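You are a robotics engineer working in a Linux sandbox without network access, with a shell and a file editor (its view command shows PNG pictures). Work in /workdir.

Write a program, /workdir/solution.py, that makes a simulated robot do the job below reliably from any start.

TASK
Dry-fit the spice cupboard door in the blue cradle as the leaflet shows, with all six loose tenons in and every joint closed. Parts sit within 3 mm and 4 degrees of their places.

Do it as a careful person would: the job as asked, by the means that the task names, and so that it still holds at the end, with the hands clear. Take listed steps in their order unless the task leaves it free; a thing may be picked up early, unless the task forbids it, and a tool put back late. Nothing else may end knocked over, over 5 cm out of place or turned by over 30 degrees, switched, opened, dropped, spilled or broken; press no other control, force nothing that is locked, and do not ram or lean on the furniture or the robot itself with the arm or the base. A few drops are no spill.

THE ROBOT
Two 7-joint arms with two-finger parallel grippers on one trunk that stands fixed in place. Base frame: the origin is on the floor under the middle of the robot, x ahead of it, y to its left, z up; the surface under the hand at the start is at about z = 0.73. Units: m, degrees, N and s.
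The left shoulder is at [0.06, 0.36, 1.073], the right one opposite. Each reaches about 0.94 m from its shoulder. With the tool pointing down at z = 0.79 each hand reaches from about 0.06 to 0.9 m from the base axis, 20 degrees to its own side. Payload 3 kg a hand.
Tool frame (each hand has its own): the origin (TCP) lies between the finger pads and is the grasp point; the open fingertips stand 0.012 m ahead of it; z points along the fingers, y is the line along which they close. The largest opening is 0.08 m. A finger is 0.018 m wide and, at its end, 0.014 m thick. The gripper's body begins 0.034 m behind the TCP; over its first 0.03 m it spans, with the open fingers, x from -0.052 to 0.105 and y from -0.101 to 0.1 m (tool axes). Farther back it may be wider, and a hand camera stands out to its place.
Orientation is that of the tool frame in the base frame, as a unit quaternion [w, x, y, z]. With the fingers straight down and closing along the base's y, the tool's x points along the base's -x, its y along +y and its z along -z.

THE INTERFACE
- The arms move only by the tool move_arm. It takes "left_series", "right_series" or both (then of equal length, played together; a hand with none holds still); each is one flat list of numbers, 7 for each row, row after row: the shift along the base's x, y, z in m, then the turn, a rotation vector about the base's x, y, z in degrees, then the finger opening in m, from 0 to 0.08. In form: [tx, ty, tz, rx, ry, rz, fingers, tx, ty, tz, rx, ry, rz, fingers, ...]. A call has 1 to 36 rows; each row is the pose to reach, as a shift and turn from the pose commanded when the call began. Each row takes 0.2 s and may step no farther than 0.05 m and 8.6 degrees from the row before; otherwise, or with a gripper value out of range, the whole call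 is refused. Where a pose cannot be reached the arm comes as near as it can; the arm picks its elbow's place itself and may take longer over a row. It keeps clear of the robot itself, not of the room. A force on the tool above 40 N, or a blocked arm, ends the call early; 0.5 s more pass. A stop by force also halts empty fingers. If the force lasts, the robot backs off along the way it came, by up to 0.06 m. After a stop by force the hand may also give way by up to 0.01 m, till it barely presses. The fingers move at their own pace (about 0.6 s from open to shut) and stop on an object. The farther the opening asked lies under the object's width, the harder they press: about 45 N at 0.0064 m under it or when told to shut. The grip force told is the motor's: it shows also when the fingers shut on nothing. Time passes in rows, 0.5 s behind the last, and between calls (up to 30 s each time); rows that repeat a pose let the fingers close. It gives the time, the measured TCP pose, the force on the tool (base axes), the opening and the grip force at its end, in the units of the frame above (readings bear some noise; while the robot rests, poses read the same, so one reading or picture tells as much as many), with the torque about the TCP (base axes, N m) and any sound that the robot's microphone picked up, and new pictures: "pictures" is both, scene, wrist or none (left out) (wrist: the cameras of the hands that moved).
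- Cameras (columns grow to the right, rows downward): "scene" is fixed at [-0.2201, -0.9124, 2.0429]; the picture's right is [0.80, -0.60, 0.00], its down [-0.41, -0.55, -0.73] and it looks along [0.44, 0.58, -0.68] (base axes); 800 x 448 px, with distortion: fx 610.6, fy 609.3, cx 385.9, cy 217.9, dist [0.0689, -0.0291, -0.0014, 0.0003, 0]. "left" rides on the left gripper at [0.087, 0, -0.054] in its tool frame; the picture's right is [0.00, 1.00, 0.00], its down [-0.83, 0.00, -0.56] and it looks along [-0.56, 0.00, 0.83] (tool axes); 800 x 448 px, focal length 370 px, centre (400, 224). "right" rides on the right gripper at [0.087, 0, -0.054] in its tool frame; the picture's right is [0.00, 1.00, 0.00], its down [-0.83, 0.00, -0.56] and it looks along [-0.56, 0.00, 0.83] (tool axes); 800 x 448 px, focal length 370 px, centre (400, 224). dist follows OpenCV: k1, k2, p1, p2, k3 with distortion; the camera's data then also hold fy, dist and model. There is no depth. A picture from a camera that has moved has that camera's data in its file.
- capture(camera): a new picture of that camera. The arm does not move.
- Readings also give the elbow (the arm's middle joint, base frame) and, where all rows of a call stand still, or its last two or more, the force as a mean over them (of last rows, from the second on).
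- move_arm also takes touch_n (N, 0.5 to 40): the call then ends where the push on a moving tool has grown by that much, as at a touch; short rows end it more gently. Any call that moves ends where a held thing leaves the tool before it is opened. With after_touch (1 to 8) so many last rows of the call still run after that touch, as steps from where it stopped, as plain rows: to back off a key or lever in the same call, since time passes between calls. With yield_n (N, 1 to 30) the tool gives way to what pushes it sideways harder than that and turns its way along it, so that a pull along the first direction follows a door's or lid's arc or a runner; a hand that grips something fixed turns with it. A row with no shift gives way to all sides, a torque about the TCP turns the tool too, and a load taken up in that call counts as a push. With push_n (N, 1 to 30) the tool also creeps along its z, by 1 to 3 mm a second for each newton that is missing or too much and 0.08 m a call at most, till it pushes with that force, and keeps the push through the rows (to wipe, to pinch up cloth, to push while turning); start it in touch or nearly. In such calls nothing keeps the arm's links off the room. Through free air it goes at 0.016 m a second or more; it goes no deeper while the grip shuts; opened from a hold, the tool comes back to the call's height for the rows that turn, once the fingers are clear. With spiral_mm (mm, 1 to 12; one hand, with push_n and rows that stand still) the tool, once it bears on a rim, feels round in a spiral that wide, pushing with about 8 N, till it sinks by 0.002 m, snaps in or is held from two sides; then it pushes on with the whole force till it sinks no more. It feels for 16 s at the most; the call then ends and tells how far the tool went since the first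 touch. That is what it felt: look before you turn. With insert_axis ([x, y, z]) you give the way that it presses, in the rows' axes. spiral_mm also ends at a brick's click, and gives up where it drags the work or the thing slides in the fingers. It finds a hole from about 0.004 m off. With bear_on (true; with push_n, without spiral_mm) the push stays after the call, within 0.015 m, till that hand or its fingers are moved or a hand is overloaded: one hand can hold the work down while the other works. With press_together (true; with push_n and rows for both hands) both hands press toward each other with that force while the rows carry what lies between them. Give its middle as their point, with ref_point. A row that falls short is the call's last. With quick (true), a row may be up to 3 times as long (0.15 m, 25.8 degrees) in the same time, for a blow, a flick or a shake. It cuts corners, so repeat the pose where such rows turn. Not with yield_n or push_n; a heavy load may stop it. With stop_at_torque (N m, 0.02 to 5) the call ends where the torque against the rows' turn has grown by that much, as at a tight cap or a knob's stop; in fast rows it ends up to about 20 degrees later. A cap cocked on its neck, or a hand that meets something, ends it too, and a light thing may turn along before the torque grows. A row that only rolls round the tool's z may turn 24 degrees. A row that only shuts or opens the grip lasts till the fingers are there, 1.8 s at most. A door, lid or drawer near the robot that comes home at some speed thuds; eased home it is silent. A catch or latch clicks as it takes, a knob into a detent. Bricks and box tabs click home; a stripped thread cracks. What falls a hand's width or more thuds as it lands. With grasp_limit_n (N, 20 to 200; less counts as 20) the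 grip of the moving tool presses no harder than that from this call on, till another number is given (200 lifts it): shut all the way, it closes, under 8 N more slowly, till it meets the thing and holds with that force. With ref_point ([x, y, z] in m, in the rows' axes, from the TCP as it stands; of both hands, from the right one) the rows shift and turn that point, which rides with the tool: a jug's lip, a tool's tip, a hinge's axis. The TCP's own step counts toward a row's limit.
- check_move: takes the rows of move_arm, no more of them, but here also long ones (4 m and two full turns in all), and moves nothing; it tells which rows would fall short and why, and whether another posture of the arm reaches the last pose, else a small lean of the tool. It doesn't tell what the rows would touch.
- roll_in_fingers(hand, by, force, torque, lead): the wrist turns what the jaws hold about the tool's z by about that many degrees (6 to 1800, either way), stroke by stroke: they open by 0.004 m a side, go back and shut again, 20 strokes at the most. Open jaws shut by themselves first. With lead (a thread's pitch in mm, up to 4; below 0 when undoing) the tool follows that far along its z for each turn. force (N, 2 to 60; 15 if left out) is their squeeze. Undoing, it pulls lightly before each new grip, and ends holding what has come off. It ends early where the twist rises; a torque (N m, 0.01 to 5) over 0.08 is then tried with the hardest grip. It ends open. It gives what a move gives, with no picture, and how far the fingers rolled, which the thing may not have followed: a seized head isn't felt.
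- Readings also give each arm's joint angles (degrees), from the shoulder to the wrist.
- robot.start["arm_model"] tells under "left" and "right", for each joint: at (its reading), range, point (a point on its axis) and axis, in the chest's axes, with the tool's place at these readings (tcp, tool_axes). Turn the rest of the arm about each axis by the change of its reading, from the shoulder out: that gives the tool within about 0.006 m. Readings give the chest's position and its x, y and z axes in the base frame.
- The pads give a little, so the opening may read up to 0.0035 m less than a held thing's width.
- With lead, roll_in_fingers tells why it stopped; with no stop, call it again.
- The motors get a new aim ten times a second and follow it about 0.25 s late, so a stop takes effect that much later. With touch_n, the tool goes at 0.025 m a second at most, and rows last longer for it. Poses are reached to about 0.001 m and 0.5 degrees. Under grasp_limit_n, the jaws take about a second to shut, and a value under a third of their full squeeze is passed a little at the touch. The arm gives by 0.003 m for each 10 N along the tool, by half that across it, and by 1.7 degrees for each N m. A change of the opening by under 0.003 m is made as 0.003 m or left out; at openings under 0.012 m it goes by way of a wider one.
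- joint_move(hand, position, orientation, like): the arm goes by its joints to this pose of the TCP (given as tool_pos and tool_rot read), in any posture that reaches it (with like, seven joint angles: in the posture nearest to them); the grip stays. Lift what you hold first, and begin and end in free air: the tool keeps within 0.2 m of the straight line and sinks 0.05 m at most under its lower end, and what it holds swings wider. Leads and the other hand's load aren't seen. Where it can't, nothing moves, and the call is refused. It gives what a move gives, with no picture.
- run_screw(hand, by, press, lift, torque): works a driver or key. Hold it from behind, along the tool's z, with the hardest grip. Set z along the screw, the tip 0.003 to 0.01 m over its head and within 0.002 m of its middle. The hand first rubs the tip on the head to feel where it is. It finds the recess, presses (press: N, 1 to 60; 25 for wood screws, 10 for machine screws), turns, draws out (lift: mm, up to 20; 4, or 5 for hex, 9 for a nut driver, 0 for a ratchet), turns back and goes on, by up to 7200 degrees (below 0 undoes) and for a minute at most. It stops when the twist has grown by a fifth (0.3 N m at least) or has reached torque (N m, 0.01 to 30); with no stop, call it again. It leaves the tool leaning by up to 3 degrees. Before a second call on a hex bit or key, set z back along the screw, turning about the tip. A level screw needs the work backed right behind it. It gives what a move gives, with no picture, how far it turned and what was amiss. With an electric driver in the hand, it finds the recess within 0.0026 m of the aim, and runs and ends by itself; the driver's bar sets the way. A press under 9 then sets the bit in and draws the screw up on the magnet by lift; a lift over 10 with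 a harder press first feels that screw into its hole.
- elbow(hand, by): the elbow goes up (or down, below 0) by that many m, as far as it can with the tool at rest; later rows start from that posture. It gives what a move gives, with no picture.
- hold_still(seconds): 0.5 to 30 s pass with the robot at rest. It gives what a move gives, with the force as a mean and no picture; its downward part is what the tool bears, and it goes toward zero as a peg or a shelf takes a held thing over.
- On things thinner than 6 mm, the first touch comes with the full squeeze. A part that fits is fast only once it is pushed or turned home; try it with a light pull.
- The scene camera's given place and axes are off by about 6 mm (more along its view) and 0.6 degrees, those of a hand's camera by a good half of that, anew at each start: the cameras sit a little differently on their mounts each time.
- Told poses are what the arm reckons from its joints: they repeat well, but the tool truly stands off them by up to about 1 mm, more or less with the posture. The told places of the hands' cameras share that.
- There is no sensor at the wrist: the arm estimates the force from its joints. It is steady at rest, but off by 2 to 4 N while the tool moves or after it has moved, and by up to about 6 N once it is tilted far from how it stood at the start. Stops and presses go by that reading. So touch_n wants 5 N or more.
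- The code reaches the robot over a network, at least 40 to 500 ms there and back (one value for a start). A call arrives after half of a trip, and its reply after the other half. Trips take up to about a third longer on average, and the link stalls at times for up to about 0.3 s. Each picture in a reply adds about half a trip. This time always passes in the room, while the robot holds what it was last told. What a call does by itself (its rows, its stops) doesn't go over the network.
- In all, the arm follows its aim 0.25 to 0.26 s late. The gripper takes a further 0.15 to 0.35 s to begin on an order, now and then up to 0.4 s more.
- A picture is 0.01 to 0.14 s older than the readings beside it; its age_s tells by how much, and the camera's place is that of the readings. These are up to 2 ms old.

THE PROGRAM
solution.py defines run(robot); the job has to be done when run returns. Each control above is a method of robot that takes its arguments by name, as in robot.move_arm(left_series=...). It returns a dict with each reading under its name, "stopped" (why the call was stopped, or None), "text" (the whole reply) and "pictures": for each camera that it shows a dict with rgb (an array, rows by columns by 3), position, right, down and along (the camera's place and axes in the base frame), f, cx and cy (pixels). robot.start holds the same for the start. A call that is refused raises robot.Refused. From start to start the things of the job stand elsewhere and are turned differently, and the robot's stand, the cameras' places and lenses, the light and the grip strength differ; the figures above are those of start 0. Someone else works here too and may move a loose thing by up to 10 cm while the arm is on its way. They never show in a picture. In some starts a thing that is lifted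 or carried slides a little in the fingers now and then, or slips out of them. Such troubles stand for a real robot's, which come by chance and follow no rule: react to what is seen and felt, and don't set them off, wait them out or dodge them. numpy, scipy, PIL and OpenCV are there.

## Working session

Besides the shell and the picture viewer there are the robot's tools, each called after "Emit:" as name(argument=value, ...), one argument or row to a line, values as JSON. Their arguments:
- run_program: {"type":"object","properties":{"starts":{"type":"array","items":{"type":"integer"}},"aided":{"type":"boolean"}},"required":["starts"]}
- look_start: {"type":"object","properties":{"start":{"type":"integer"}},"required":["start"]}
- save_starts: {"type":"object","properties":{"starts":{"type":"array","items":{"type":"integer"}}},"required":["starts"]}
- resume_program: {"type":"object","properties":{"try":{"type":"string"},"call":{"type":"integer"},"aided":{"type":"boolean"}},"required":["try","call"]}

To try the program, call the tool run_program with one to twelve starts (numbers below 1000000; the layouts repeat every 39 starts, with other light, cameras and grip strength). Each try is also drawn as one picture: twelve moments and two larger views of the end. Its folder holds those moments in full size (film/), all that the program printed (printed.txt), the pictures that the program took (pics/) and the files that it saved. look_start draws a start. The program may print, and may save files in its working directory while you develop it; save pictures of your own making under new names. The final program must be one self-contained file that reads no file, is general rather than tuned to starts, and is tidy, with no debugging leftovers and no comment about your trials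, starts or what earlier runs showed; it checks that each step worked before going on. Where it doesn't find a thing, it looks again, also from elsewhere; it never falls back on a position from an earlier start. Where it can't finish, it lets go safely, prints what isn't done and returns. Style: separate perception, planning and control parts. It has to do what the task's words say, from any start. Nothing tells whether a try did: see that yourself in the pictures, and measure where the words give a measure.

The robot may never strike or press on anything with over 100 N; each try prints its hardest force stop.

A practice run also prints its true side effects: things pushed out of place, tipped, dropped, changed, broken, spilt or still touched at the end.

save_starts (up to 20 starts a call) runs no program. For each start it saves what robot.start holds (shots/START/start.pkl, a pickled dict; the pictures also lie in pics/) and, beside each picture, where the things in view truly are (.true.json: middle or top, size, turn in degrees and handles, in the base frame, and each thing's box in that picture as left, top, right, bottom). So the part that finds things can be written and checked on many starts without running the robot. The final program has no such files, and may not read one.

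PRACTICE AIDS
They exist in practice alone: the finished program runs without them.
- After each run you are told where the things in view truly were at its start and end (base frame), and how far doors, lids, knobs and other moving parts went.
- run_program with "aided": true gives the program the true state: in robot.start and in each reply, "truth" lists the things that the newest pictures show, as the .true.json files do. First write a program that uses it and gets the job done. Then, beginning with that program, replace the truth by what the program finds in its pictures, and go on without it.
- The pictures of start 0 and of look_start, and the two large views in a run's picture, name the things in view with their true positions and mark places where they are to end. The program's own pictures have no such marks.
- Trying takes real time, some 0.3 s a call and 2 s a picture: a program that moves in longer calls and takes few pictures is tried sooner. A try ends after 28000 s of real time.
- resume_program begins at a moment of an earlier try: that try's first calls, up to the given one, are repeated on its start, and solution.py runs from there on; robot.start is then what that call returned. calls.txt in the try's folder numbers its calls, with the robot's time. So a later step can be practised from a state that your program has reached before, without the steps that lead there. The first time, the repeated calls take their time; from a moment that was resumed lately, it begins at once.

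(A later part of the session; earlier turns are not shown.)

```bash
cd /workdir; cat src/c_fit.py src/d_find.py
```

```text
# =============================================================================
# Perception
# =============================================================================

class Body:
    """A shape at a pose: in the kit frame, or in the tool frame of the arm that is its `holder`.

    `play` tells how far, in its own axes, a touch may shift it, and `doubt` how far it may be off now.
    """

    def __init__(self, kind, pose, play=None, holder=None):
        self.kind, self.shape = kind, SHAPES[kind]
        self.put(pose, play, holder)

    def put(self, pose, play, holder=None):
        self.pose, self.play, self.doubt, self.holder = pose, play, play, holder
        self.as_put = pose

    def unsettle(self, share=1.0):
        self.doubt = np.maximum(self.doubt, share * self.play)

    @property
    def place(self):
        """The pose in the kit frame, also while it is held."""
        return self.holder.tool @ self.pose if self.holder else self.pose


def finger_shape(gap):
    """Generous solids around both fingers, in the tool frame."""
    shape, half = Shape(), gap / MM / 2
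    for side in (-1, 1):
        shape.solid((-10.5, 10.5), (side * (half + 0.8), side * (half + 17)), (-10, 14))
        shape.solid((-13, 13), (side * (half + 5), side * (half + 32)), (-40, -4))
    return shape


class Calibration:
    """What is known of one arm: its camera's true mount, where it sees the kit, and its `errors` at some poses."""

    def __init__(self, told_mount):
        self.told_mount = told_mount
        self.start_from(Pose((0, 0, TABLE_HEIGHT + BOARD_THICKNESS * MM)))

    def start_from(self, kit):
        self.mount, self.kit = self.told_mount, kit
        self.errors = []
        self.doubt()

    def doubt(self):
        self.covariance = np.diag(np.r_[spread((3, 3, 4), 0.4), spread((8, 8, 3), (0.2, 0.2, 1.5))] ** 2)

    def error_near(self, told):
        """The arm's likely error at a pose, and the doubt of that, from the nearest pose at which it is known."""
        kept, error, doubt = 0, Pose(), ARM_ERROR
        for other, *known in self.errors:
            nearness = np.exp(-np.sum((other.step_to(told) / spread(250, 50)) ** 2))
            if nearness > 0.97 * kept:
                kept, (error, doubt) = nearness, known
        return (Pose().nudged(kept * Pose().step_to(error)),
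                np.sqrt((kept * doubt) ** 2 + (1 - kept ** 2) * ARM_ERROR ** 2 + (0.15 * ARM_ERROR) ** 2))


def spread(shift_mm, turn_deg):
    """Standard deviations of the six freedoms of a pose."""
    return np.r_[np.ones(3) * shift_mm * MM, np.ones(3) * turn_deg * DEG]


ARM_ERROR = spread(0.7, 0.12)
PITCH = 4
"""Pixels from one point to the next along a body's edges."""


class View:
    """A hand camera's picture, with the estimate of where the tool truly was."""

    def __init__(self, picture, hand, told, gap, calibration):
        self.hand, self.told, self.calibration = hand, told, calibration
        self.fingers = finger_shape(gap)
        self.image = cv2.GaussianBlur(np.asarray(picture["rgb"], np.float32), (0, 0), 0.7)
        self.height, self.width = self.image.shape[:2]
        self.focal = picture["f"]
        self.centre = np.array([picture["cx"], picture["cy"]]) - 0.5
        self.arm_error, self.doubt = calibration.error_near(told)

    @property
    def tool(self):
        return self.calibration.kit.inv @ self.told @ self.arm_error

    @property
    def camera(self):
        return self.tool @ self.calibration.mount

    @property
    def frame(self):
        """Maps kit poses to the arm's own readings, as they hold near this view."""
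        return self.told @ self.tool.inv

    def carries(self, body):
        return body.holder is not None and body.holder.hand == self.hand

    def to_camera(self, body):
        return self.calibration.mount.inv @ body.pose if self.carries(body) else self.camera.inv @ body.place

    def pixels(self, points):
        return points[..., :2] / np.maximum(points[..., 2:], 1e-3) * self.focal + self.centre

    def colours(self, pixels):
        """Colours at an array of pixel positions of shape (rows, columns, 2)."""
        return cv2.remap(self.image, pixels.astype(np.float32), None, cv2.INTER_LINEAR)

    def open_area(self):
        """A mask of the picture that is 1 but for its border and the fingers."""
        mask = np.pad(np.ones((self.height - 8, self.width - 8), np.float32), 4)
        for box in self.fingers.boxes:
            corners = self.calibration.mount.inv(list(itertools.product(*box.T)))
            cv2.fillConvexPoly(mask, cv2.convexHull(self.pixels(corners).astype(np.int32)), 0)
        return mask


def camera_pose(picture):
    axes = np.array([picture["right"], picture["down"], picture["along"]]).T
    return Pose(picture["position"], Rotation.from_matrix(axes).as_matrix())


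def free_share(points, pose, boxes, slack=0.25 * MM):
    """What share of the way from the camera to each point (camera frame) is free of boxes that stand at `pose`."""
    origin = pose.inv.t
    rays = points @ pose.R
    rays = np.where(np.abs(rays) < 1e-9, 1e-9, rays)[:, None]
    a, b = (boxes[:, 0] + slack - origin) / rays, (boxes[:, 1] - slack - origin) / rays
    enter, leave = np.minimum(a, b).max(-1), np.maximum(a, b).min(-1)
    return np.where((enter < leave) & (leave > 0), enter, 1).min(-1, initial=1)


def edge_points(view, body):
    """Points along the edges of a body that face the camera; rounded edges count only in outline.

    Returns the points and their edges' directions in the body's frame, and the edges' numbers.
    """
    pose = view.to_camera(body)
    edges, radii = body.shape.edges, body.shape.radii
    eye = pose.inv.t
    along = unit(edges[:, 1] - edges[:, 0])
    sight = eye - edges[:, 0]
    front = (edges[:, 2:] * sight[:, None]).sum(-1) > 0
    shown = front.any(1) & ((radii == 0) | ~front.all(1))
    outward = unit(np.cross(along, sight))
    outward *= (np.sign((outward * edges[:, 2:].sum(1)).sum(-1)) * radii)[:, None]
    a, b = pose(edges[:, 0] + outward), pose(edges[:, 1] + outward)

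    wide, high = (view.centre - 6) / view.focal
    walls = np.array([[1, 0, wide], [-1, 0, wide], [0, 1, high], [0, -1, high]])
    da, db = a @ walls.T, b @ walls.T
    cut = da / np.where(np.abs(da - db) < 1e-12, 1e-12, da - db)
    first, last = np.where(da < 0, cut, 0).max(1), np.where(db < 0, cut, 1).min(1)
    shown &= ~((da < 0) & (db < 0)).any(1) & (first < last)
    a, b = a + (b - a) * first[:, None], a + (b - a) * last[:, None]
    length = np.linalg.norm(view.pixels(a) - view.pixels(b), axis=1)
    margin = np.where(radii > 0, 0, 2.5)
    counts = np.where(shown & (length > 2 * margin + 1), np.ceil((length - 2 * margin) / PITCH), 0).astype(int)

    number = np.repeat(np.arange(len(edges)), counts)
    rank = np.arange(counts.sum()) - np.repeat(np.cumsum(counts) - counts, counts)
    a, b, length, margin = a[number], b[number], length[number], margin[number]
    s = ((margin + (length - 2 * margin) * (rank + 0.5) / counts[number]) / length)[:, None]
    s = s * a[:, 2:] / (s * a[:, 2:] + (1 - s) * b[:, 2:])
    return pose.inv(a + (b - a) * s), along[number], number


def image_normals(points, directions):
    """Unit normals, in the picture, of lines through camera-frame points."""
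    return unit(np.cross(points, directions)[..., :2])


class Samples:
    """The edge points of some bodies that a view should show, with the image edges near them."""

    def __init__(self, view, bodies, others=()):
        self.view, self.bodies = view, list(bodies)
        found = [edge_points(view, body) for body in self.bodies]
        self.local, self.along, self.edge = (np.concatenate(column) for column in zip(*found))
        self.owner = np.concatenate([np.full(len(f[0]), i) for i, f in enumerate(found)])
        self.vagueness = np.concatenate([body.shape.vagueness[f[2]] for body, f in zip(self.bodies, found)])
        points = self.points()
        clear = free_share(points, view.calibration.mount.inv, view.fingers.boxes) == 1
        clear |= np.array([body.kind == "fingertips" for body in self.bodies])[self.owner]
        for body in dict.fromkeys([*self.bodies, *others]):
            clear &= free_share(points, view.to_camera(body), body.shape.boxes) == 1
        self.keep(clear)

    def keep(self, chosen):
        self.local, self.along = self.local[chosen], self.along[chosen]
        self.edge, self.owner, self.vagueness = self.edge[chosen], self.owner[chosen], self.vagueness[chosen]
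        points, directions = self.points(), self.along.copy()
        for i, body in enumerate(self.bodies):
            directions[self.owner == i] = self.along[self.owner == i] @ self.view.to_camera(body).R.T
        self.pixels, self.normals = self.view.pixels(points), image_normals(points, directions)
        self.scale = self.view.focal / points[:, 2]
        self.zoom = np.clip(0.13 / points[:, 2], 1, 2.5)

    def points(self):
        points = np.zeros_like(self.local)
        for i, body in enumerate(self.bodies):
            points[self.owner == i] = self.view.to_camera(body)(self.local[self.owner == i])
        return points

    def crowded(self):
        """Points with another, parallel edge so near that the two blur into one."""
        i, j = cKDTree(self.pixels).query_pairs(PITCH + 1, output_type="ndarray").T
        apart = np.abs(((self.pixels[i] - self.pixels[j]) * self.normals[i]).sum(1))
        parallel = np.abs((self.normals[i] * self.normals[j]).sum(1)) > 0.9
        close = parallel & (apart > 0.5) & (apart < 2.8)
        return np.isin(np.arange(len(self.local)), np.r_[i[close], j[close]])

    def search(self, reach, crowded_too=False):
        """Find the image edges within `reach` pixels of each point, across its edge; more for near points.

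        Tells whether there are points enough for that.
        """
        self.keep(crowded_too | ~self.crowded())
        if len(self.local) < 4:
            return False
        reach = np.ceil(reach * self.zoom.max())
        offsets = np.arange(-reach - 2, reach + 2.1, 0.5)
        line = self.pixels[:, None] + offsets[:, None] * self.normals[:, None]
        tangent = (self.normals[:, ::-1] * (1, -1))[:, None]
        profile = sum(self.view.colours(line + k * tangent) for k in (-1.5, -0.5, 0.5, 1.5)) / 4
        slope = np.linalg.norm(profile[:, 3:] - profile[:, :-3], axis=-1)
        offsets = (offsets[3:] + offsets[:-3]) / 2
        level = (profile[:, 3:] + profile[:, :-3]).mean(-1) / 2
        before, here, after = slope[:, :-2], slope[:, 1:-1], slope[:, 2:]
        strongest = cv2.dilate(slope, np.ones((1, 15), np.uint8))[:, 1:-1]
        peak = (here >= before) & (here > after) & (here > 0.35 * strongest) & (here > 5)
        relative = here / (level[:, 1:-1] + 25)
        self.strength = np.where(peak, relative ** 2 / (relative ** 2 + 0.1 ** 2), 0)
        bend = np.minimum(before - 2 * here + after, -1e-6)
        self.found = offsets[1:-1] + 0.25 * np.clip((before - after) / bend, -1, 1)
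        return True

    def match(self, blur):
        """Each point's distance to its image edge, in pixels, and the trust in that match."""
        moved = ((self.view.pixels(self.points()) - self.pixels) * self.normals).sum(1)
        misses = self.found - moved[:, None]
        weights = self.strength * np.exp(-0.5 * (misses / (blur * self.zoom[:, None])) ** 2)
        total = weights.sum(1)
        return (weights * misses).sum(1) / (total + 1e-9), total / (total + 0.08)

    def jacobian(self, points, frame):
        """Pixel motion across the edges per nudge of a frame (given in camera axes) that carries them."""
        pull = np.c_[self.normals, -(self.normals * points[:, :2]).sum(1) / points[:, 2]]
        pull *= self.view.focal / points[:, 2:]
        return np.c_[pull @ frame.R, np.cross(points - frame.t, pull) @ frame.R]

    def weights(self):
        """Points of one edge err together, so a long edge counts for less than its points."""
        _, group, size = np.unique(self.owner * 1000 + self.edge, return_inverse=True, return_counts=True)
        return 1 / (0.5 ** 2 + (0.1 ** 2 + (self.vagueness * self.scale) ** 2) * size[group])

    def evidence(self):
        """The Evidence for each body as it stands now."""
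        misses, trust = self.match(0.8)
        agree = (trust > 0.5) & (np.abs(misses) < self.zoom)
        return {body: Evidence((self.owner == i).sum(), agree[self.owner == i].sum())
                for i, body in enumerate(self.bodies)}


class Evidence:
    """How many edge points of a body should show, and how many of them do."""

    def __init__(self, points=0, agreeing=0):
        self.points, self.agreeing = int(points), int(agreeing)

    def __add__(self, other):
        return Evidence(self.points + other.points, self.agreeing + other.agreeing)

    @property
    def share(self):
        return self.agreeing / max(self.points, 1)

    @property
    def weight(self):
        return self.agreeing - 0.5 * self.points

    @property
    def confirms(self):
        return self.points >= 12 and self.share >= 0.55

    @property
    def proves(self):
        return self.points >= 40 and self.share >= 0.66

    @property
    def denies(self):
        return self.points >= 30 and self.share < 0.35


def narrowing(blur):
    """Two rounds of ever smaller distances, in pixels, within which edges are matched."""
    return np.geomspace(blur, 1.2, 7), np.geomspace(1.2, 0.6, 5)


def fit_view(view, bodies, loose=(), others=(), calibrate=False, blur=2.5):
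    """Adjust the view and those of the bodies that are `loose` till their edges match the picture.

    `others` only hide edges. With `calibrate`, the camera's mount and the kit's place are
    adjusted as well. Returns the Evidence for each body.
    """
    cal = view.calibration
    unknown = [(view, "arm_error")] + [(body, "pose") for body in loose]
    information = np.diag(np.concatenate([view.doubt, *(body.doubt for body in loose)]) ** -2)
    if calibrate:
        unknown += [(cal, "mount"), (cal, "kit")]
        information = np.pad(information, (0, 12))
        information[-12:, -12:] = np.linalg.inv(cal.covariance)
    priors = [getattr(*slot) for slot in unknown]

    for schedule in narrowing(blur):
        samples = Samples(view, bodies, others)
        if not samples.search(2.5 * schedule[0]):
            return {body: Evidence() for body in bodies}
        standing = np.array([not view.carries(body) for body in bodies])[samples.owner, None]
        for width in schedule:
            points = samples.points()
            columns = [-samples.jacobian(points, cal.mount.inv) * standing]
            columns += [samples.jacobian(points, view.to_camera(body)) * (samples.owner == bodies.index(body))[:, None]
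                        for body in loose]
            if calibrate:
                columns += [-samples.jacobian(points, Pose()), samples.jacobian(points, view.camera.inv) * standing]
            J = np.hstack(columns)
< truncated lines 331-357 >
...* samples.weights()
                stiffness, pull = stiffness + weighted @ J, pull + weighted @ misses
            part.pose = part.pose.nudged(np.linalg.solve(stiffness, pull))
    return sum((samples.evidence()[part] for samples in sets), Evidence())


class Window:
    """A level rectangle of the kit frame, cut into square cells; rows run along y."""

    def __init__(self, xs, ys, cell):
        self.cell = cell
        self.xy = np.stack(np.meshgrid(np.arange(*xs, cell), np.arange(*ys, cell)), axis=-1).astype(np.float32)

    def edge_field(self, views, height):
        """The direction of picture edges at that height (as a doubled angle), averaged over the views."""
        points = np.dstack([self.xy, np.full(self.xy.shape[:2], height)])
        total, seen = np.zeros(self.xy.shape, np.float32), np.zeros(self.xy.shape[:2], np.float32)
        for view in views:
            local = view.camera.inv(points)
            pixels = view.pixels(local).astype(np.float32)
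            shown = cv2.remap(view.open_area(), pixels, None, cv2.INTER_NEAREST) * (local[..., 2] > 0.03)
            gy, gx = np.gradient(np.log(view.colours(pixels) + 20), axis=(0, 1))
            xx, yy, xy = (gx * gx).sum(-1), (gy * gy).sum(-1), (gx * gy).sum(-1)
            total += np.dstack([xx - yy, 2 * xy]) * (shown / (xx + yy + 0.1 ** 2))[..., None]
            seen += shown
        return cv2.GaussianBlur(total / np.maximum(seen, 1)[..., None], (0, 0), 0.8)


def level_outline(shape, pose, cell):
    """Points and direction angles along a shape's upper, level edges, grouped by height."""
    levels = {}
    for (a, b, *normals), radius in zip(shape.edges, shape.radii):
        a, b, normals = pose(a), pose(b), np.array(normals) @ pose.R.T
        if abs(a[2] - b[2]) < 0.1 * MM and normals[:, 2].max() > 0.99:
            count = int(np.ceil(np.linalg.norm(b - a) / cell))
            points = a + np.outer((np.arange(count) + 0.5) / count, b - a) + 0.7 * radius * normals.sum(0)
            angle = np.arctan2(b[1] - a[1], b[0] - a[0])
            levels.setdefault(round(points[0, 2], 3), []).extend((x, y, angle) for x, y, _ in points)
    return {height: np.array(rows) for height, rows in levels.items()}


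def scan(views, shape, rest, window, yaws, count):
    """The likeliest places in a window for a shape that has the height and attitude of `rest`.

    Returns up to `count` pairs of a score (0 to 1) and a pose, best first.
    """
    levels = level_outline(shape, rest, window.cell)
    fields = {height: cv2.split(window.edge_field(views, height)) for height in levels}
    best, best_yaw = np.zeros((2, *window.xy.shape[:2]), np.float32)
    for yaw in yaws:
        score = 0
        for height, outline in levels.items():
            cells = np.rint(outline[:, :2] @ turn(Z, yaw)[:2, :2].T / window.cell).astype(int)
            half, doubled = np.abs(cells).max(0), 2 * (outline[:, 2] + yaw * DEG)
            for field, weights in zip(fields[height], (-np.cos(doubled), -np.sin(doubled))):
                kernel = np.zeros(2 * half[::-1] + 1, np.float32)
                np.add.at(kernel, tuple((cells + half).T[::-1]), weights)
                score = score + cv2.filter2D(field, -1, kernel, borderType=cv2.BORDER_CONSTANT)
        best_yaw[score > best] = yaw
        best = np.maximum(best, score)
    best /= sum(map(len, levels.values()))
    peaks = []
    while len(peaks) < count and best.max() > 0.08:
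        row, column = np.unravel_index(best.argmax(), best.shape)
        peaks.append((best[row, column], upright(*window.xy[row, column], 0, best_yaw[row, column]) @ rest))
        cv2.circle(best, (int(column), int(row)), int(12 * MM / window.cell), 0, -1)
    return peaks


def find_kit(views):
    """Where the kit is in the base frame, or None, from views that aren't calibrated yet."""
    window = Window((0.1, 1.15), (-0.8, 0.8), 4 * MM)
    peaks = scan(views, SHAPES["kit"], Pose(), window, np.arange(-30, 31, 1.5), 1)
    return views[0].calibration.kit @ peaks[0][1] if peaks and peaks[0][0] > 0.15 else None


def find_leaflet(views):
    """The pose of the leaflet, which leans back from its foot, or None."""
    foot = Shape()
    foot.line((0, -210), (0, 210), 0.01)
    window = Window((0.141, 0.22), (-0.16, 0.44), 2 * MM)
    peaks = scan(views, foot, Pose((0, 0, -4 * MM)), window, np.arange(-9, 9.1, 0.5), 1)
    return peaks[0][1].shifted(-5 * MM * Z) @ LEAFLET_LEAN if peaks and peaks[0][0] > 0.15 else None


def sharp_edges(image, mask):
    """The pixels, in reading order, and normals of an image's edges; shading and faint grain are left out."""
    slopes = np.array(np.gradient(cv2.GaussianBlur(np.sqrt(image + 20), (0, 0), 0.8), axis=(1, 0)))
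    slopes = np.take_along_axis(slopes, (slopes ** 2).sum(0).argmax(-1)[None, ..., None], -1)[..., 0]
    steepness = np.hypot(*slopes)
    crest = steepness - cv2.morphologyEx(steepness, cv2.MORPH_OPEN, np.ones((7, 7)))
    scaled = slopes * crest / (steepness + 1e-6) * 1000
    rows, columns = np.nonzero(cv2.Canny(*scaled.astype(np.int16), 90, 180, L2gradient=True) * mask)
    return np.c_[columns, rows], unit(slopes[:, rows, columns].T)


class EdgeMap:
    """The edges in a view that the `known` bodies don't account for, laid out for quick lookup.

    The `busy` bodies, those with print on them, are left out.
    """

    DIRECTIONS = 8

    def __init__(self, view, known, busy):
        self.view, self.camera = view, view.camera
        depth = self.depth_image(known)
        usable = view.open_area() * (self.depth_image(busy) >= depth)
        self.depth = np.float16(cv2.dilate(depth, np.ones((9, 9))) * usable)
        pixels, normals = sharp_edges(view.image, usable)

        expected = Samples(view, known)
        _, near = cKDTree(expected.pixels).query(pixels, 4, distance_upper_bound=PITCH)
        theirs = np.r_[expected.normals, [(0, 0)]][near]
        across = ((np.r_[expected.pixels, [(0, 0)]][near] - pixels[:, None]) * theirs).sum(-1)
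        new = ~((np.abs((theirs * normals[:, None]).sum(-1)) > 0.8) & (np.abs(across) < 2.2)).any(1)
        self.pixels, self.normals = pixels[new], normals[new]

        angles = np.arange(self.DIRECTIONS) * np.pi / self.DIRECTIONS
        self.directed = np.array([self.distance_image(np.abs(self.normals @ normal) > 0.95)
                                  for normal in zip(np.cos(angles), np.sin(angles))])
        self.distance = self.directed.min(0)

    def depth_image(self, bodies):
        """The depth at which each pixel meets one of these bodies, up to a metre."""
        view = self.view
        rays = self.rays(np.mgrid[2:view.width:4, 2:view.height:4].T)
        depth = np.min([free_share(rays.reshape(-1, 3), view.to_camera(body), body.shape.boxes) for body in bodies], 0)
        return np.float32(depth).reshape(rays.shape[:2]).repeat(4, axis=0).repeat(4, axis=1)

    def distance_image(self, chosen):
        """Each pixel's distance from the chosen edge pixels, in quarter pixels."""
        mask = np.ones(self.depth.shape, np.uint8)
        mask[tuple(self.pixels[chosen].T[::-1])] = 0
        return np.uint8(np.minimum(4 * cv2.distanceTransform(mask, cv2.DIST_L2, 5), 255))

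    def rays(self, pixels):
        """Camera-frame points at unit depth."""
        level = (pixels - self.view.centre) / self.view.focal
        return np.concatenate([level, np.ones_like(level[..., :1])], axis=-1)

    def cells(self, points):
        """Rows and columns of camera-frame points, and which of the points are in sight."""
        pixels = np.clip(self.view.pixels(points) + 0.5, 0, (self.view.width - 1, self.view.height - 1)).astype(np.int32)
        cells = pixels[..., 1], pixels[..., 0]
        return cells, (points[..., 2] > 0.03) & (points[..., 2] < self.depth[cells] + 3 * MM)

    def support(self, points):
        """For kit points: how nearly they fall on an edge (0 to 1), and whether they are in sight at all."""
        cells, shown = self.cells(self.camera.inv(points))
        return np.array([shown * np.exp(-0.02 * np.float32(self.distance[cells]) ** 2), shown])

    def planes(self, points):
        """For kit points, the normals of the planes through the camera and the nearest edge."""
        local = self.camera.inv(points)
        _, nearest = cKDTree(self.pixels).query(self.view.pixels(local), distance_upper_bound=5)
        normals = np.r_[self.normals, [(0, 0)]][nearest]
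        return unit(np.c_[normals, -(normals * local[:, :2]).sum(1) / local[:, 2]]) @ self.camera.R.T

    def score(self, frame, places, axes, blur):
        """How well a Wireframe matches at each of many poses, allowing its edges to be `blur` off."""
        places, axes = np.float32(self.camera.inv(places)), np.float32(self.camera.R.T @ axes)
        points = places[:, None] + frame.points @ axes.swapaxes(1, 2)
        cells, shown = self.cells(points)
        eyes = -(places[:, None] @ axes)[:, 0]
        shown &= (np.c_[eyes, -eyes] > frame.halves) @ frame.faces
        planes = np.cross(points, frame.along @ axes.swapaxes(1, 2))
        direction = np.rint(np.arctan2(planes[..., 1], planes[..., 0]) * self.DIRECTIONS / np.pi).astype(int)
        reach = 4 * (1 + blur * self.view.focal / np.maximum(points[..., 2], 0.03))
        match = np.maximum(1 - self.directed[(direction % self.DIRECTIONS, *cells)] / reach, 0)
        return (shown * (match - 0.2)) @ frame.weights


class Wireframe:
    """A few points on the edges of a part's outer box, each with its edge's direction and its two faces."""

    def __init__(self, kind):
        half, rows = SIZES[kind] / 2 - 0.3 * SHAPES[kind].radii.max(), []
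        for axis, *signs in itertools.product(range(3), (-1, 1), (-1, 1)):
            along, *across = np.roll(np.eye(3), -axis, axis=0)
            faces = np.array(signs)[:, None] * across
            count = int(np.sqrt(half[axis] / (3 * MM)) + 0.5)
            rows += [((faces.sum(0) + along * s) * half, along, np.c_[faces, -faces].max(0) > 0, np.sqrt(half[axis]))
                     for s in (2 * np.arange(count) + 1) / count - 1]
        self.points, self.along, faces, weights = (np.array(column, np.float32) for column in zip(*rows))
        self.halves, self.faces, self.weights = np.r_[half, half], faces.T > 0, weights / weights.sum()


def edges_in_space(maps, earlier, region):
    """Points in a region (two corners) at which new edges of several views meet, and their directions.

    What the `earlier` maps show as well isn't new.
    """
    heights, found = np.arange(*region[:, 2], 2 * MM), []
    for own in maps:
        rays = own.rays(own.pixels[::3]) @ own.camera.R.T
        points = own.camera.t + rays[:, None] * ((heights - own.camera.t[2]) / np.minimum(rays[:, 2:], -0.05))[..., None]
        points = points[((region[0] <= points) & (points <= region[1])).all(-1)]
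        points = points[sum(edges.support(points)[0] for edges in maps) > 1.8]
        weights, shown = np.stack([edges.support(points) for edges in maps], axis=1)
        planes = np.array([edges.planes(points) for edges in maps])
        spreads, axes = np.linalg.eigh(np.einsum("vn,vni,vnj->nij", weights, planes, planes))
        merit = (weights.sum(0) - 25 * spreads[:, 0]) / (shown.sum(0) + 2) * (spreads[:, 1] > 0.05)
        old, shown = sum((edges.support(points) for edges in earlier), np.zeros((2, len(points))))
        found.append(np.c_[merit - old / (shown + 0.5), points, axes[..., 0]])
    found = np.concatenate(found)
    found = found[np.argsort(-found[:, 0])]
    _, first = np.unique(np.rint(found[:, 1:4] / (4 * MM)), axis=0, return_index=True)
    found = found[np.sort(first)][:600]
    return np.split(found[found[:, 0] > 0.15, 1:], 2, axis=1)


def likely_poses(kind, maps, earlier, region):
    """The poses, in any attitude, at which a part's box best explains new edges, best first.

    Boxes are hung on edges found in space at random, and the best of them climb by small random steps.
    """
    points, directions = edges_in_space(maps, earlier, region)
    if len(points) == 0:
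        return []
    frame, dice = Wireframe(kind), np.random.default_rng(len(points))

    def score(places, axes, blur):
        lowest = places[:, 2] - np.abs(axes[:, 2]) @ frame.halves[:3]
        sunk = np.maximum(np.where(inset(places) > 0.03, 0, -BOARD_THICKNESS * MM) - lowest, 0)
        scores = [sum(edges.score(frame, places[i:i + 2000], axes[i:i + 2000], blur) for edges in maps)
                  for i in range(0, len(places), 2000)]
        return np.concatenate(scores) - 0.1 * (sunk / blur) ** 2

    anchor, mark = dice.integers(len(points), size=30000), dice.integers(len(frame.points), size=30000)
    first = directions[anchor]
    second = unit(np.cross(first, dice.normal(size=first.shape)))
    own = np.stack([np.roll(frame.along[mark], k, axis=1) for k in range(3)], axis=1)
    axes = np.stack([first, second, np.cross(first, second)], axis=2) @ own
    places = points[anchor] - np.einsum("nij,nj->ni", axes, frame.points[mark])

    levers = np.linalg.norm(frame.halves[:3] * (1 - np.eye(3)), axis=1)
    for count, blur in ((200, 5 * MM), (70, 3.5 * MM), (24, 2 * MM)):
        best = np.argsort(-score(places, axes, blur))[:count]
        places, axes = places[best], axes[best]
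        for _ in range(6):
            steps = dice.standard_t(2, (count, 24, 6)) * dice.integers(2, size=(count, 24, 6)) * blur / 2
            steps[:, 0] = 0
            turns = rotation((steps[..., 3:] / levers).reshape(-1, 3))
            pivots = frame.points[dice.integers(len(frame.points), size=len(turns))]
            shifts = steps[..., :3].reshape(-1, 3) + pivots - np.einsum("nij,nj->ni", turns, pivots)
            places, axes = np.repeat(places, 24, axis=0), np.repeat(axes, 24, axis=0)
            places, axes = places + np.einsum("nij,nj->ni", axes, shifts), axes @ turns
            scores = score(places, axes, blur).reshape(count, 24)
            best = scores.argmax(1) + 24 * np.arange(count)
            places, axes = places[best], axes[best]
    poses = []
    for i in np.argsort(-scores.max(1)):
        pose = Pose(places[i], axes[i])
        if all(mismatch(pose, other, kind, HALF_TURNS) > 6 * MM for other in poses):
            poses.append(pose)
    return poses


def standing_places(kind, views, region, count):
    """The likeliest poses of a part that stands on the board, on the table or in its rack."""
    length = SIZES[kind][0]
    window = Window(*region.T[:2], 1 * MM if length < 0.1 else 2 * MM)
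    yaws = np.arange(0, 180, 4 * window.cell / length / DEG)
    peaks = []
    for floor in (0, -BOARD_THICKNESS) + (RACK_FLOOR,) * (kind not in RAILS):
        for score, pose in scan(views, SHAPES[kind], standing(kind, 0, 0, floor, 0), window, yaws, count):
            if inset(pose.t) < 0 if floor < 0 else inset(pose.t) > -0.01:
                peaks.append((score, pose))
    return [pose for _, pose in sorted(peaks, key=lambda peak: -peak[0])[:count]]
```

```bash
cd /workdir; sed -n 325,360p src/c_fit.py; cat src/d_scene.py src/f_arm.py
```

```text
            columns = [-samples.jacobian(points, cal.mount.inv) * standing]
            columns += [samples.jacobian(points, view.to_camera(body)) * (samples.owner == bodies.index(body))[:, None]
                        for body in loose]
            if calibrate:
                columns += [-samples.jacobian(points, Pose()), samples.jacobian(points, view.camera.inv) * standing]
            J = np.hstack(columns)
            misses, trust = samples.match(width)
            weighted = J.T * trust * samples.weights()
            drift = np.concatenate([prior.step_to(getattr(*slot)) for prior, slot in zip(priors, unknown)])
            covariance = np.linalg.inv(weighted @ J + information)
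            step = covariance @ (weighted @ misses - information @ drift)
            for slot, part in zip(unknown, step.reshape(-1, 6)):
                setattr(*slot, getattr(*slot).nudged(part))
    if calibrate:
        cal.covariance = covariance[-12:, -12:]
    view.doubt, *doubts = np.sqrt(np.diag(covariance)).reshape(-1, 6)
    for body, doubt in zip(loose, doubts):
        body.doubt = np.maximum(doubt, 0.25 * body.play)
    return samples.evidence()


def fit_part(part, views, others=(), blur=2.5):
    """Adjust one part, within its play, to several views at once; returns the Evidence for it."""
    prior, information = part.pose, np.diag(part.play ** -2)
    for schedule in narrowing(blur):
        sets = [Samples(view, [part], others) for view in views]
        sets = [samples for samples in sets if samples.search(2.5 * schedule[0])]
        for width in schedule:
            stiffness, pull = information, -information @ prior.step_to(part.pose)
            for samples in sets:
                J = samples.jacobian(samples.points(), samples.view.to_camera(part))
                misses, trust = samples.match(width)
                weighted = J.T * trust * samples.weights()
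                stiffness, pull = stiffness + weighted @ J, pull + weighted @ misses
            part.pose = part.pose.nudged(np.linalg.solve(stiffness, pull))
    return sum((samples.evidence()[part] for samples in sets), Evidence())


STANDING = spread((2, 2, 0.2), (0.1, 0.05, 2))
LYING = spread(1.5, 2)
RACKED = {"tenon": spread((0.4, 0.4, 0.1), (0.7, 0.5, 1)), "panel": spread((1, 1.5, 0.1), (1.5, 0.2, 0.5))}
SEATED = {"bottom stile": spread((1, 0.5, 0.1), (0.3, 0.02, 0.2)), "top stile": spread((1, 0.7, 0.5), (0.5, 0.2, 0.3)),
          "tenon": spread((0.4, 0.3, 0.3), (1, 1, 1)), "panel": spread((1.5, 0.6, 0.2), (0.3, 0.1, 0.4)),
          **dict.fromkeys(RAILS, spread((0.6, 0.5, 0.2), (0.3, 0.2, 1.2)))}
EVERYWHERE = np.array([(-0.38, -0.56, -0.008), (0.2, 0.56, 0.24)])


def agreement(view, body, others):
    """How much better than by chance a body's edges match a picture as it stands."""
    samples = Samples(view, [body], others)
    if not samples.search(3):
        return 0.0
    misses, trust = samples.match(1.0)
    return (trust * np.exp(-0.5 * (misses / (1.2 * samples.zoom)) ** 2) - 0.5).sum()


def best_guess(view, part, guesses, others=()):
    """That pose of a part from which it can be fitted best to a view.

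    The guesses are pairs of a pose and a cost for its unlikeliness, the expected one first.
    """
    trials = {Body(part.kind, pose, part.play, part.holder): cost for pose, cost in guesses}

    def merit(trial):
        return agreement(view, trial, others) - trials[trial]

    finalists = dict.fromkeys([next(iter(trials)), *sorted(trials, key=merit)[-5:]])
    for trial in finalists:
        fit_part(trial, [view], others)
    return max(finalists, key=merit).as_put


def slides(part):
    """Guesses for a held part, which may have slid down or swung in the fingers since they took it."""
    down = unit(-part.holder.tool.R[2] * (1, 0, 1))
    return [(Pose(down * slide, turn(Y, swing)) @ part.as_put, 1.5 * (slide > 0) + 0.7 * abs(swing))
            for slide in np.arange(0, GRIP_DEPTHS[part.kind], MM) for swing in (0, -2, 2, -4, 4, -7, 7, -11, 11)]


def jolts(part):
    """Guesses for a part that may have shifted, or tipped about its foot, by more than its play."""
    foot = Pose(-Z * SIZES[part.kind] / 2 * (part.play is not LYING))
    draws = np.r_[np.zeros((1, 6)), np.random.default_rng(0).normal(size=(200, 6))]
    return [(part.pose @ foot.nudged(1.7 * draw * part.play) @ foot.inv, np.linalg.norm(draw)) for draw in draws]


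def witness(part, views, others):
    """The weight of the evidence for a part just as it stands, its fine details included."""
    sets = [Samples(view, [part], others) for view in views]
    return sum(samples.evidence()[part].weight for samples in sets if samples.search(3, crowded_too=True))


def best_turn(kind, pose, views, others):
    """Which way round a part fits best at a pose: the weight of the evidence for that, and the turned pose."""
    poses = [pose @ half_turn for half_turn in HALF_TURNS[:1 if SYMMETRIES[kind] is HALF_TURNS else 4]]
    return max(((witness(Body(kind, turned), views, others), turned) for turned in poses), key=lambda option: option[0])


def at_rest(kind, pose):
    """The body of a part that was seen at a pose: top end up, and plumb if it stands on a floor."""
    pose = max((pose @ half_turn for half_turn in SYMMETRIES[kind]), key=lambda turned: turned.R[2, 2])
    x, y, foot = pose.t / MM - Z * SIZES[kind] / 2 / MM
    floor = min((-BOARD_THICKNESS, 0, RACK_FLOOR), key=lambda floor: abs(foot - floor))
    if pose.lean < 2.5 and abs(foot - floor) < 2 and kind != "panel":
        return Body(kind, standing(kind, x, y, floor, pose.yaw), STANDING)
    return Body(kind, pose, LYING)


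def has_room(part, others):
    """Whether none of the others is where the core of this part is, or of its upper half if it stands."""
    core = Boxes((part.pose, bounds(part.kind) * 0.3 + Z * SIZES[part.kind] * 0.3 * part.pose.R[2, 2]))
    return core.clearance(Boxes(*[(other.place, bounds(other.kind)) for other in others])) > 0


class Scene:
    """The kit and its parts as last seen, and the kinds of the parts whose place isn't known.

    While lost parts are searched for, their `ghosts` stay where they were last.
    """

    def __init__(self):
        self.kit = Body("kit", Pose())
        self.parts = [Body(kind, pose, RACKED.get(kind, STANDING)) for kind, pose in RACK_PLACES]
        self.missing = ["end rail", "end rail", "twin rail"]
        self.leaflet = Body("leaflet", upright(BOARD_X[1] * MM + 0.012, 0.13, -BOARD_THICKNESS * MM) @ LEAFLET_LEAN)
        self.ghosts, self.first_maps = [], []
        self.last_seen = np.array([-0.15, 0.3, 0])

    def calibrate(self, views):
        """Settle one arm's calibration on its survey views; returns the evidence for the kit."""
        both = [self.kit, Body("fingertips", Pose(), holder=views[0])]
        for bodies, blur in (([self.kit], 6), (both, 6), (both, 2.5)):
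            views[0].calibration.doubt()
            evidence = Evidence()
            for view in views:
                view.arm_error, view.doubt = Pose(), ARM_ERROR
                evidence += fit_view(view, bodies, (), self.parts, calibrate=True, blur=blur)[self.kit]
        for view in views:
            view.arm_error, view.doubt = Pose(), ARM_ERROR
            self.locate(view)
        return evidence

    def locate(self, view):
        """Work out from the kit alone where a view was taken; from more guesses while that fits badly."""
        expected, doubt, fits = view.arm_error, view.doubt, []
        for shift in [np.zeros(3)] * 2 + [axis * side * MM for axis in np.eye(3) for side in (3, -3)]:
            view.arm_error, view.doubt = expected.shifted(shift), ARM_ERROR * 2 if fits else doubt
            evidence = fit_view(view, [self.kit], (), self.parts, blur=5 if fits else 2.5)[self.kit]
            fits.append((evidence.weight - 15 * bool(fits), evidence.share, view.arm_error, view.doubt))
            if evidence.share > 0.72 or evidence.points < 60:
                break
        _, share, view.arm_error, fitted_doubt = max(fits, key=lambda fit: fit[0])
        if share > 0.65:
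            view.calibration.errors.append((view.told, view.arm_error, fitted_doubt))
        view.doubt = doubt

    def observe(self, view):
        """Fit the whole scene to a view; returns the evidence for each body.

        A panel in the camera's own hand shows only its narrow edge, which tells too little.
        """
        self.locate(view)
        edge_on = [part for part in self.parts if part.kind == "panel" and view.carries(part)]
        loose = [part for part in self.parts if part not in edge_on]
        for part in loose:
            if part.holder:
                part.pose, part.doubt = best_guess(view, part, slides(part)), part.play
        return fit_view(view, [self.kit, *loose], loose, edge_on)

    def around(self, part):
        return [self.kit] + [other for other in self.parts if other is not part]

    def weigh(self, part, views, blur=2.5):
        """Fit one part alone to some views; returns the evidence for it."""
        return fit_part(part, views, self.around(part), blur)

    def catch(self, part, view, hiding=()):
        """Find a part in one view although it may be well off; returns the evidence for it."""
        others = [*self.around(part), *hiding]
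        part.pose = best_guess(view, part, jolts(part), others)
        return fit_part(part, [view], others)

    def caught_slide(self, part, view):
        """The pose of a part in the hand whose view this is."""
        part.pose = best_guess(view, part, slides(part))
        fit_part(part, [view])
        return part.pose

    def has_gone(self, part, views):
        return fit_part(Body(part.kind, part.pose, LYING), views, self.around(part), 4).denies

    def is_mistaken(self, rail, view):
        """Whether a view shows a rail's grooves to be otherwise than thought."""
        others = self.around(rail)
        return witness(rail, [view], others) < max(best_turn(kind, rail.pose, [view], others)[0] for kind in RAILS) - 3

    def lose(self, part):
        self.parts.remove(part)
        self.missing.append(part.kind)
        self.ghosts.append(Body(part.kind, part.place, LYING))
        self.last_seen = part.place.t * (1, 1, not part.holder)
        part.holder = None

    def edge_maps(self, views):
        return [EdgeMap(view, [self.kit, *self.parts], [self.leaflet, Body("label", Pose())]) for view in views]

    def search(self, views, region=EVERYWHERE, places=()):
        """Look in a region of the views for the missing parts, and return those found.

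        `places` adds pairs of a kind and a likely pose.
        """
        known = len(self.parts)
        places = [*places, *RACK_PLACES, *((ghost.kind, ghost.pose) for ghost in self.ghosts)]
        for family in (("bottom stile",), ("top stile",), ("panel",), RAILS, ("tenon",)):
            wanted, shape = [kind for kind in self.missing if kind in family], family[-1]
            if wanted:
                guesses = standing_places(shape, views, region, len(wanted) + 2)
                guesses += likely_poses(shape, self.edge_maps(views), self.first_maps, region)[:len(wanted) + 3]
                guesses += [pose for kind, pose in places if kind in family]
                self.identify(wanted, self.traces(family, guesses, views)[:len(wanted)], views)
        self.first_maps = self.first_maps or self.edge_maps(views)
        return self.parts[known:]

    def traces(self, family, guesses, views):
        """The distinct poses near these guesses at which a part of some family shows, clearest first."""
        found, taken = [], list(self.parts)
        for rough in (Body(family[0], pose, LYING) for pose in guesses):
            if has_room(rough, taken) and self.weigh(rough, views, 4).share > 0.35:
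                readings = {kind: best_turn(kind, rough.pose, views, self.around(None)) for kind in family}
                kind = max(family, key=lambda kind: readings[kind][0])
                part = Body(kind, readings[kind][1], LYING)
                found.append((self.weigh(part, views), part))
        for evidence, part in sorted(found, key=lambda trace: -trace[0].weight):
            if evidence.proves and has_room(part, taken):
                taken.append(part)
        return [part.pose for part in taken[len(self.parts):]]

    def identify(self, kinds, poses, views):
        """Share out these kinds among the things found at these poses, as suits the views best."""
        readings = [{kind: best_turn(kind, pose, views, self.around(None)) for kind in set(kinds)} for pose in poses]
        best = max(itertools.permutations(kinds, len(poses)),
                   key=lambda order: sum(reading[kind][0] for kind, reading in zip(order, readings)))
        for kind, reading in zip(best, readings):
            part = at_rest(kind, reading[kind][1])
            self.weigh(part, views, 1.5)
            self.missing.remove(kind)
            self.parts.append(part)


# =============================================================================
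# Control
# =============================================================================

class Mishap(Exception):
    """Something went otherwise than planned; the step is looked at and tried anew."""


class OutOfReach(Mishap):
    """A hand stays short of its goal although nothing holds it back."""


class Impasse(Exception):
    """The job can't be finished."""


SOFTEST, STIFFEST = 1260, 3300
"""Newtons per metre that the aim lies under a tool which bears on something; it depends on the arm's posture."""
SPLAY = 0.22
"""How far such a tool is driven away from the shoulder, for each length that it gives way upward."""


def eased(strides):
    """Fractions of a way that is so many full strides long, with short steps at both ends."""
    count = int(np.ceil(strides)) + (2 if strides > 0.4 else 0)
    ramp = np.minimum(np.arange(count), np.arange(count)[::-1]) if count else np.zeros(1)
    steps = np.minimum((ramp + 1) / 3, 1)
    return np.cumsum(steps) / steps.sum()


class Arm:
    """Moves one arm to poses in the kit frame.

    `aim` is the pose last commanded, in the base frame; `frame` maps kit poses to such poses.
    """

    def __init__(self, robot, hand):
        self.robot, self.hand = robot, hand
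        self.reading = robot.start
        self.reach = Reach(robot.start, hand)
        self.calibration = Calibration(self.told.inv @ camera_pose(robot.start["pictures"][hand]))
        self.aim, self.frame = self.told, self.calibration.kit
        self.opening = FULLY_OPEN
        self.parked = False

    @property
    def told(self):
        w, *xyz = self.reading[self.hand + "_tool_rot"]
        return Pose(self.reading[self.hand + "_tool_pos"], Rotation.from_quat([*xyz, w]).as_matrix())

    @property
    def tool(self):
        return self.frame.inv @ self.told

    @property
    def gap(self):
        return self.reading[self.hand + "_finger_gap"]

    @property
    def force(self):
        return np.array(self.reading[self.hand + "_contact_force"])

    def play(self, poses, **options):
        """Command a row for each of these base-frame poses."""
        self.parked = False
        for first in range(0, len(poses), 24):
            rows = poses[first:first + 24]
            series = [float(value) for pose in rows
                      for value in (*(pose.t - self.aim.t), *rotvec_of(pose.R @ self.aim.R.T) / DEG, self.opening)]
            self.reading = self.robot.move_arm(**{self.hand + "_series": series}, **options)
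            self.aim = self.told if self.reading["stopped"] else rows[-1]
            if self.reading["stopped"]:
                raise Mishap(f"the {self.hand} arm was stopped: {self.reading['stopped']}")

    def rows(self, goals, stride):
        """Rows that lead by way of these poses, easing in and out of each."""
        corners, rows = [self.aim] + [self.frame @ goal for goal in goals], []
        for start, end in zip(corners, corners[1:]):
            turned = np.abs(self.reach.angles(end) - self.reach.angles(start)).sum()
            strides = max(np.linalg.norm(end.t - start.t) / stride, turned / 7)
            if strides > 0.05 or end is corners[-1]:
                rows += self.reach.line(start, end, eased(strides))
        return rows

    def move(self, *goals, stride=0.02):
        """Go through free air by way of these poses, and make sure that the last is reached."""
        for _ in range(2):
            self.play(self.rows(goals, stride))
            error = self.aim.step_to(self.told)
            if np.all(np.abs(error) < spread(2, 1.5)):
                self.aim = self.aim.nudged(0.3 * error)
                return
            self.aim, goals = self.told, goals[-1:]
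            if np.linalg.norm(self.force) > 9:
                raise Mishap(f"the {self.hand} hand has met something")
        raise OutOfReach(f"the {self.hand} hand doesn't get to its place")

    def push(self, pose, *levels, contact=-np.inf):
        """Aim at these heights above a pose, one after the other, whether or not the tool can follow.

        `contact` is the height at which it is expected to bear on something. Returns the height at which it ends.
        """
        goal, rows = self.frame @ pose, []
        inward = unit((self.reach.shoulder - goal.t) * (1, 1, 0))
        at = (self.frame.inv @ self.aim).t[2] - pose.t[2]
        for level in levels:
            count = int(np.ceil(abs(level - at) / (0.005 if level < at else 0.012))) or 1
            rows += [goal.shifted(Z * height + inward * SPLAY * max(contact - height, 0))
                     for height in np.linspace(at, level, count + 1)[1:]]
            at = level
        self.play(rows)
        return self.tool.t[2] - pose.t[2]

    def bear_down(self, pose, force, enough=-0.004):
        """Lower the tool to a pose and on, till it presses with a force or is low enough; then ease off.

        Returns its height above the pose.
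        """
        idle, level, height = self.force[2], -0.003, 0.001
        for _ in range(10):
            height = self.push(pose, level, contact=height)
            missing = force - max(self.force[2] - idle, (height - level) * SOFTEST)
            if missing < 3 or height < enough:
                break
            level -= missing / STIFFEST
        self.push(pose, height - 0.5 * MM, contact=height)
        return height

    def grip(self, opening):
        self.opening = opening
        self.play([self.aim])

    def look(self):
        self.play([self.aim], pictures="wrist")
        return View(self.reading["pictures"][self.hand], self.hand, self.told, self.gap, self.calibration)

    def back_off(self):
        """Let go of whatever is between the fingers, and draw back."""
        self.grip(max(self.opening, min(self.gap + 0.012, FULLY_OPEN)))
        if self.tool.t[2] < 0.33:
            with suppress(OutOfReach):
                self.move(self.tool @ Pose(-Z * 0.06))

    def put_down(self):
        """Go straight down till the load touches something, and leave it there."""
        with suppress(Mishap):
            self.play(self.rows([self.tool.shifted(-Z * self.tool.t[2])], 0.02), touch_n=7)
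        self.back_off()

    def park(self):
        if not self.parked:
            self.frame = self.calibration.kit
            with suppress(OutOfReach):
                self.move(self.tool.shifted(Z * max(0.3 - self.tool.t[2], 0)),
                          self.frame.inv @ parking_pose(self.hand), stride=0.048)
            self.parked = True
```

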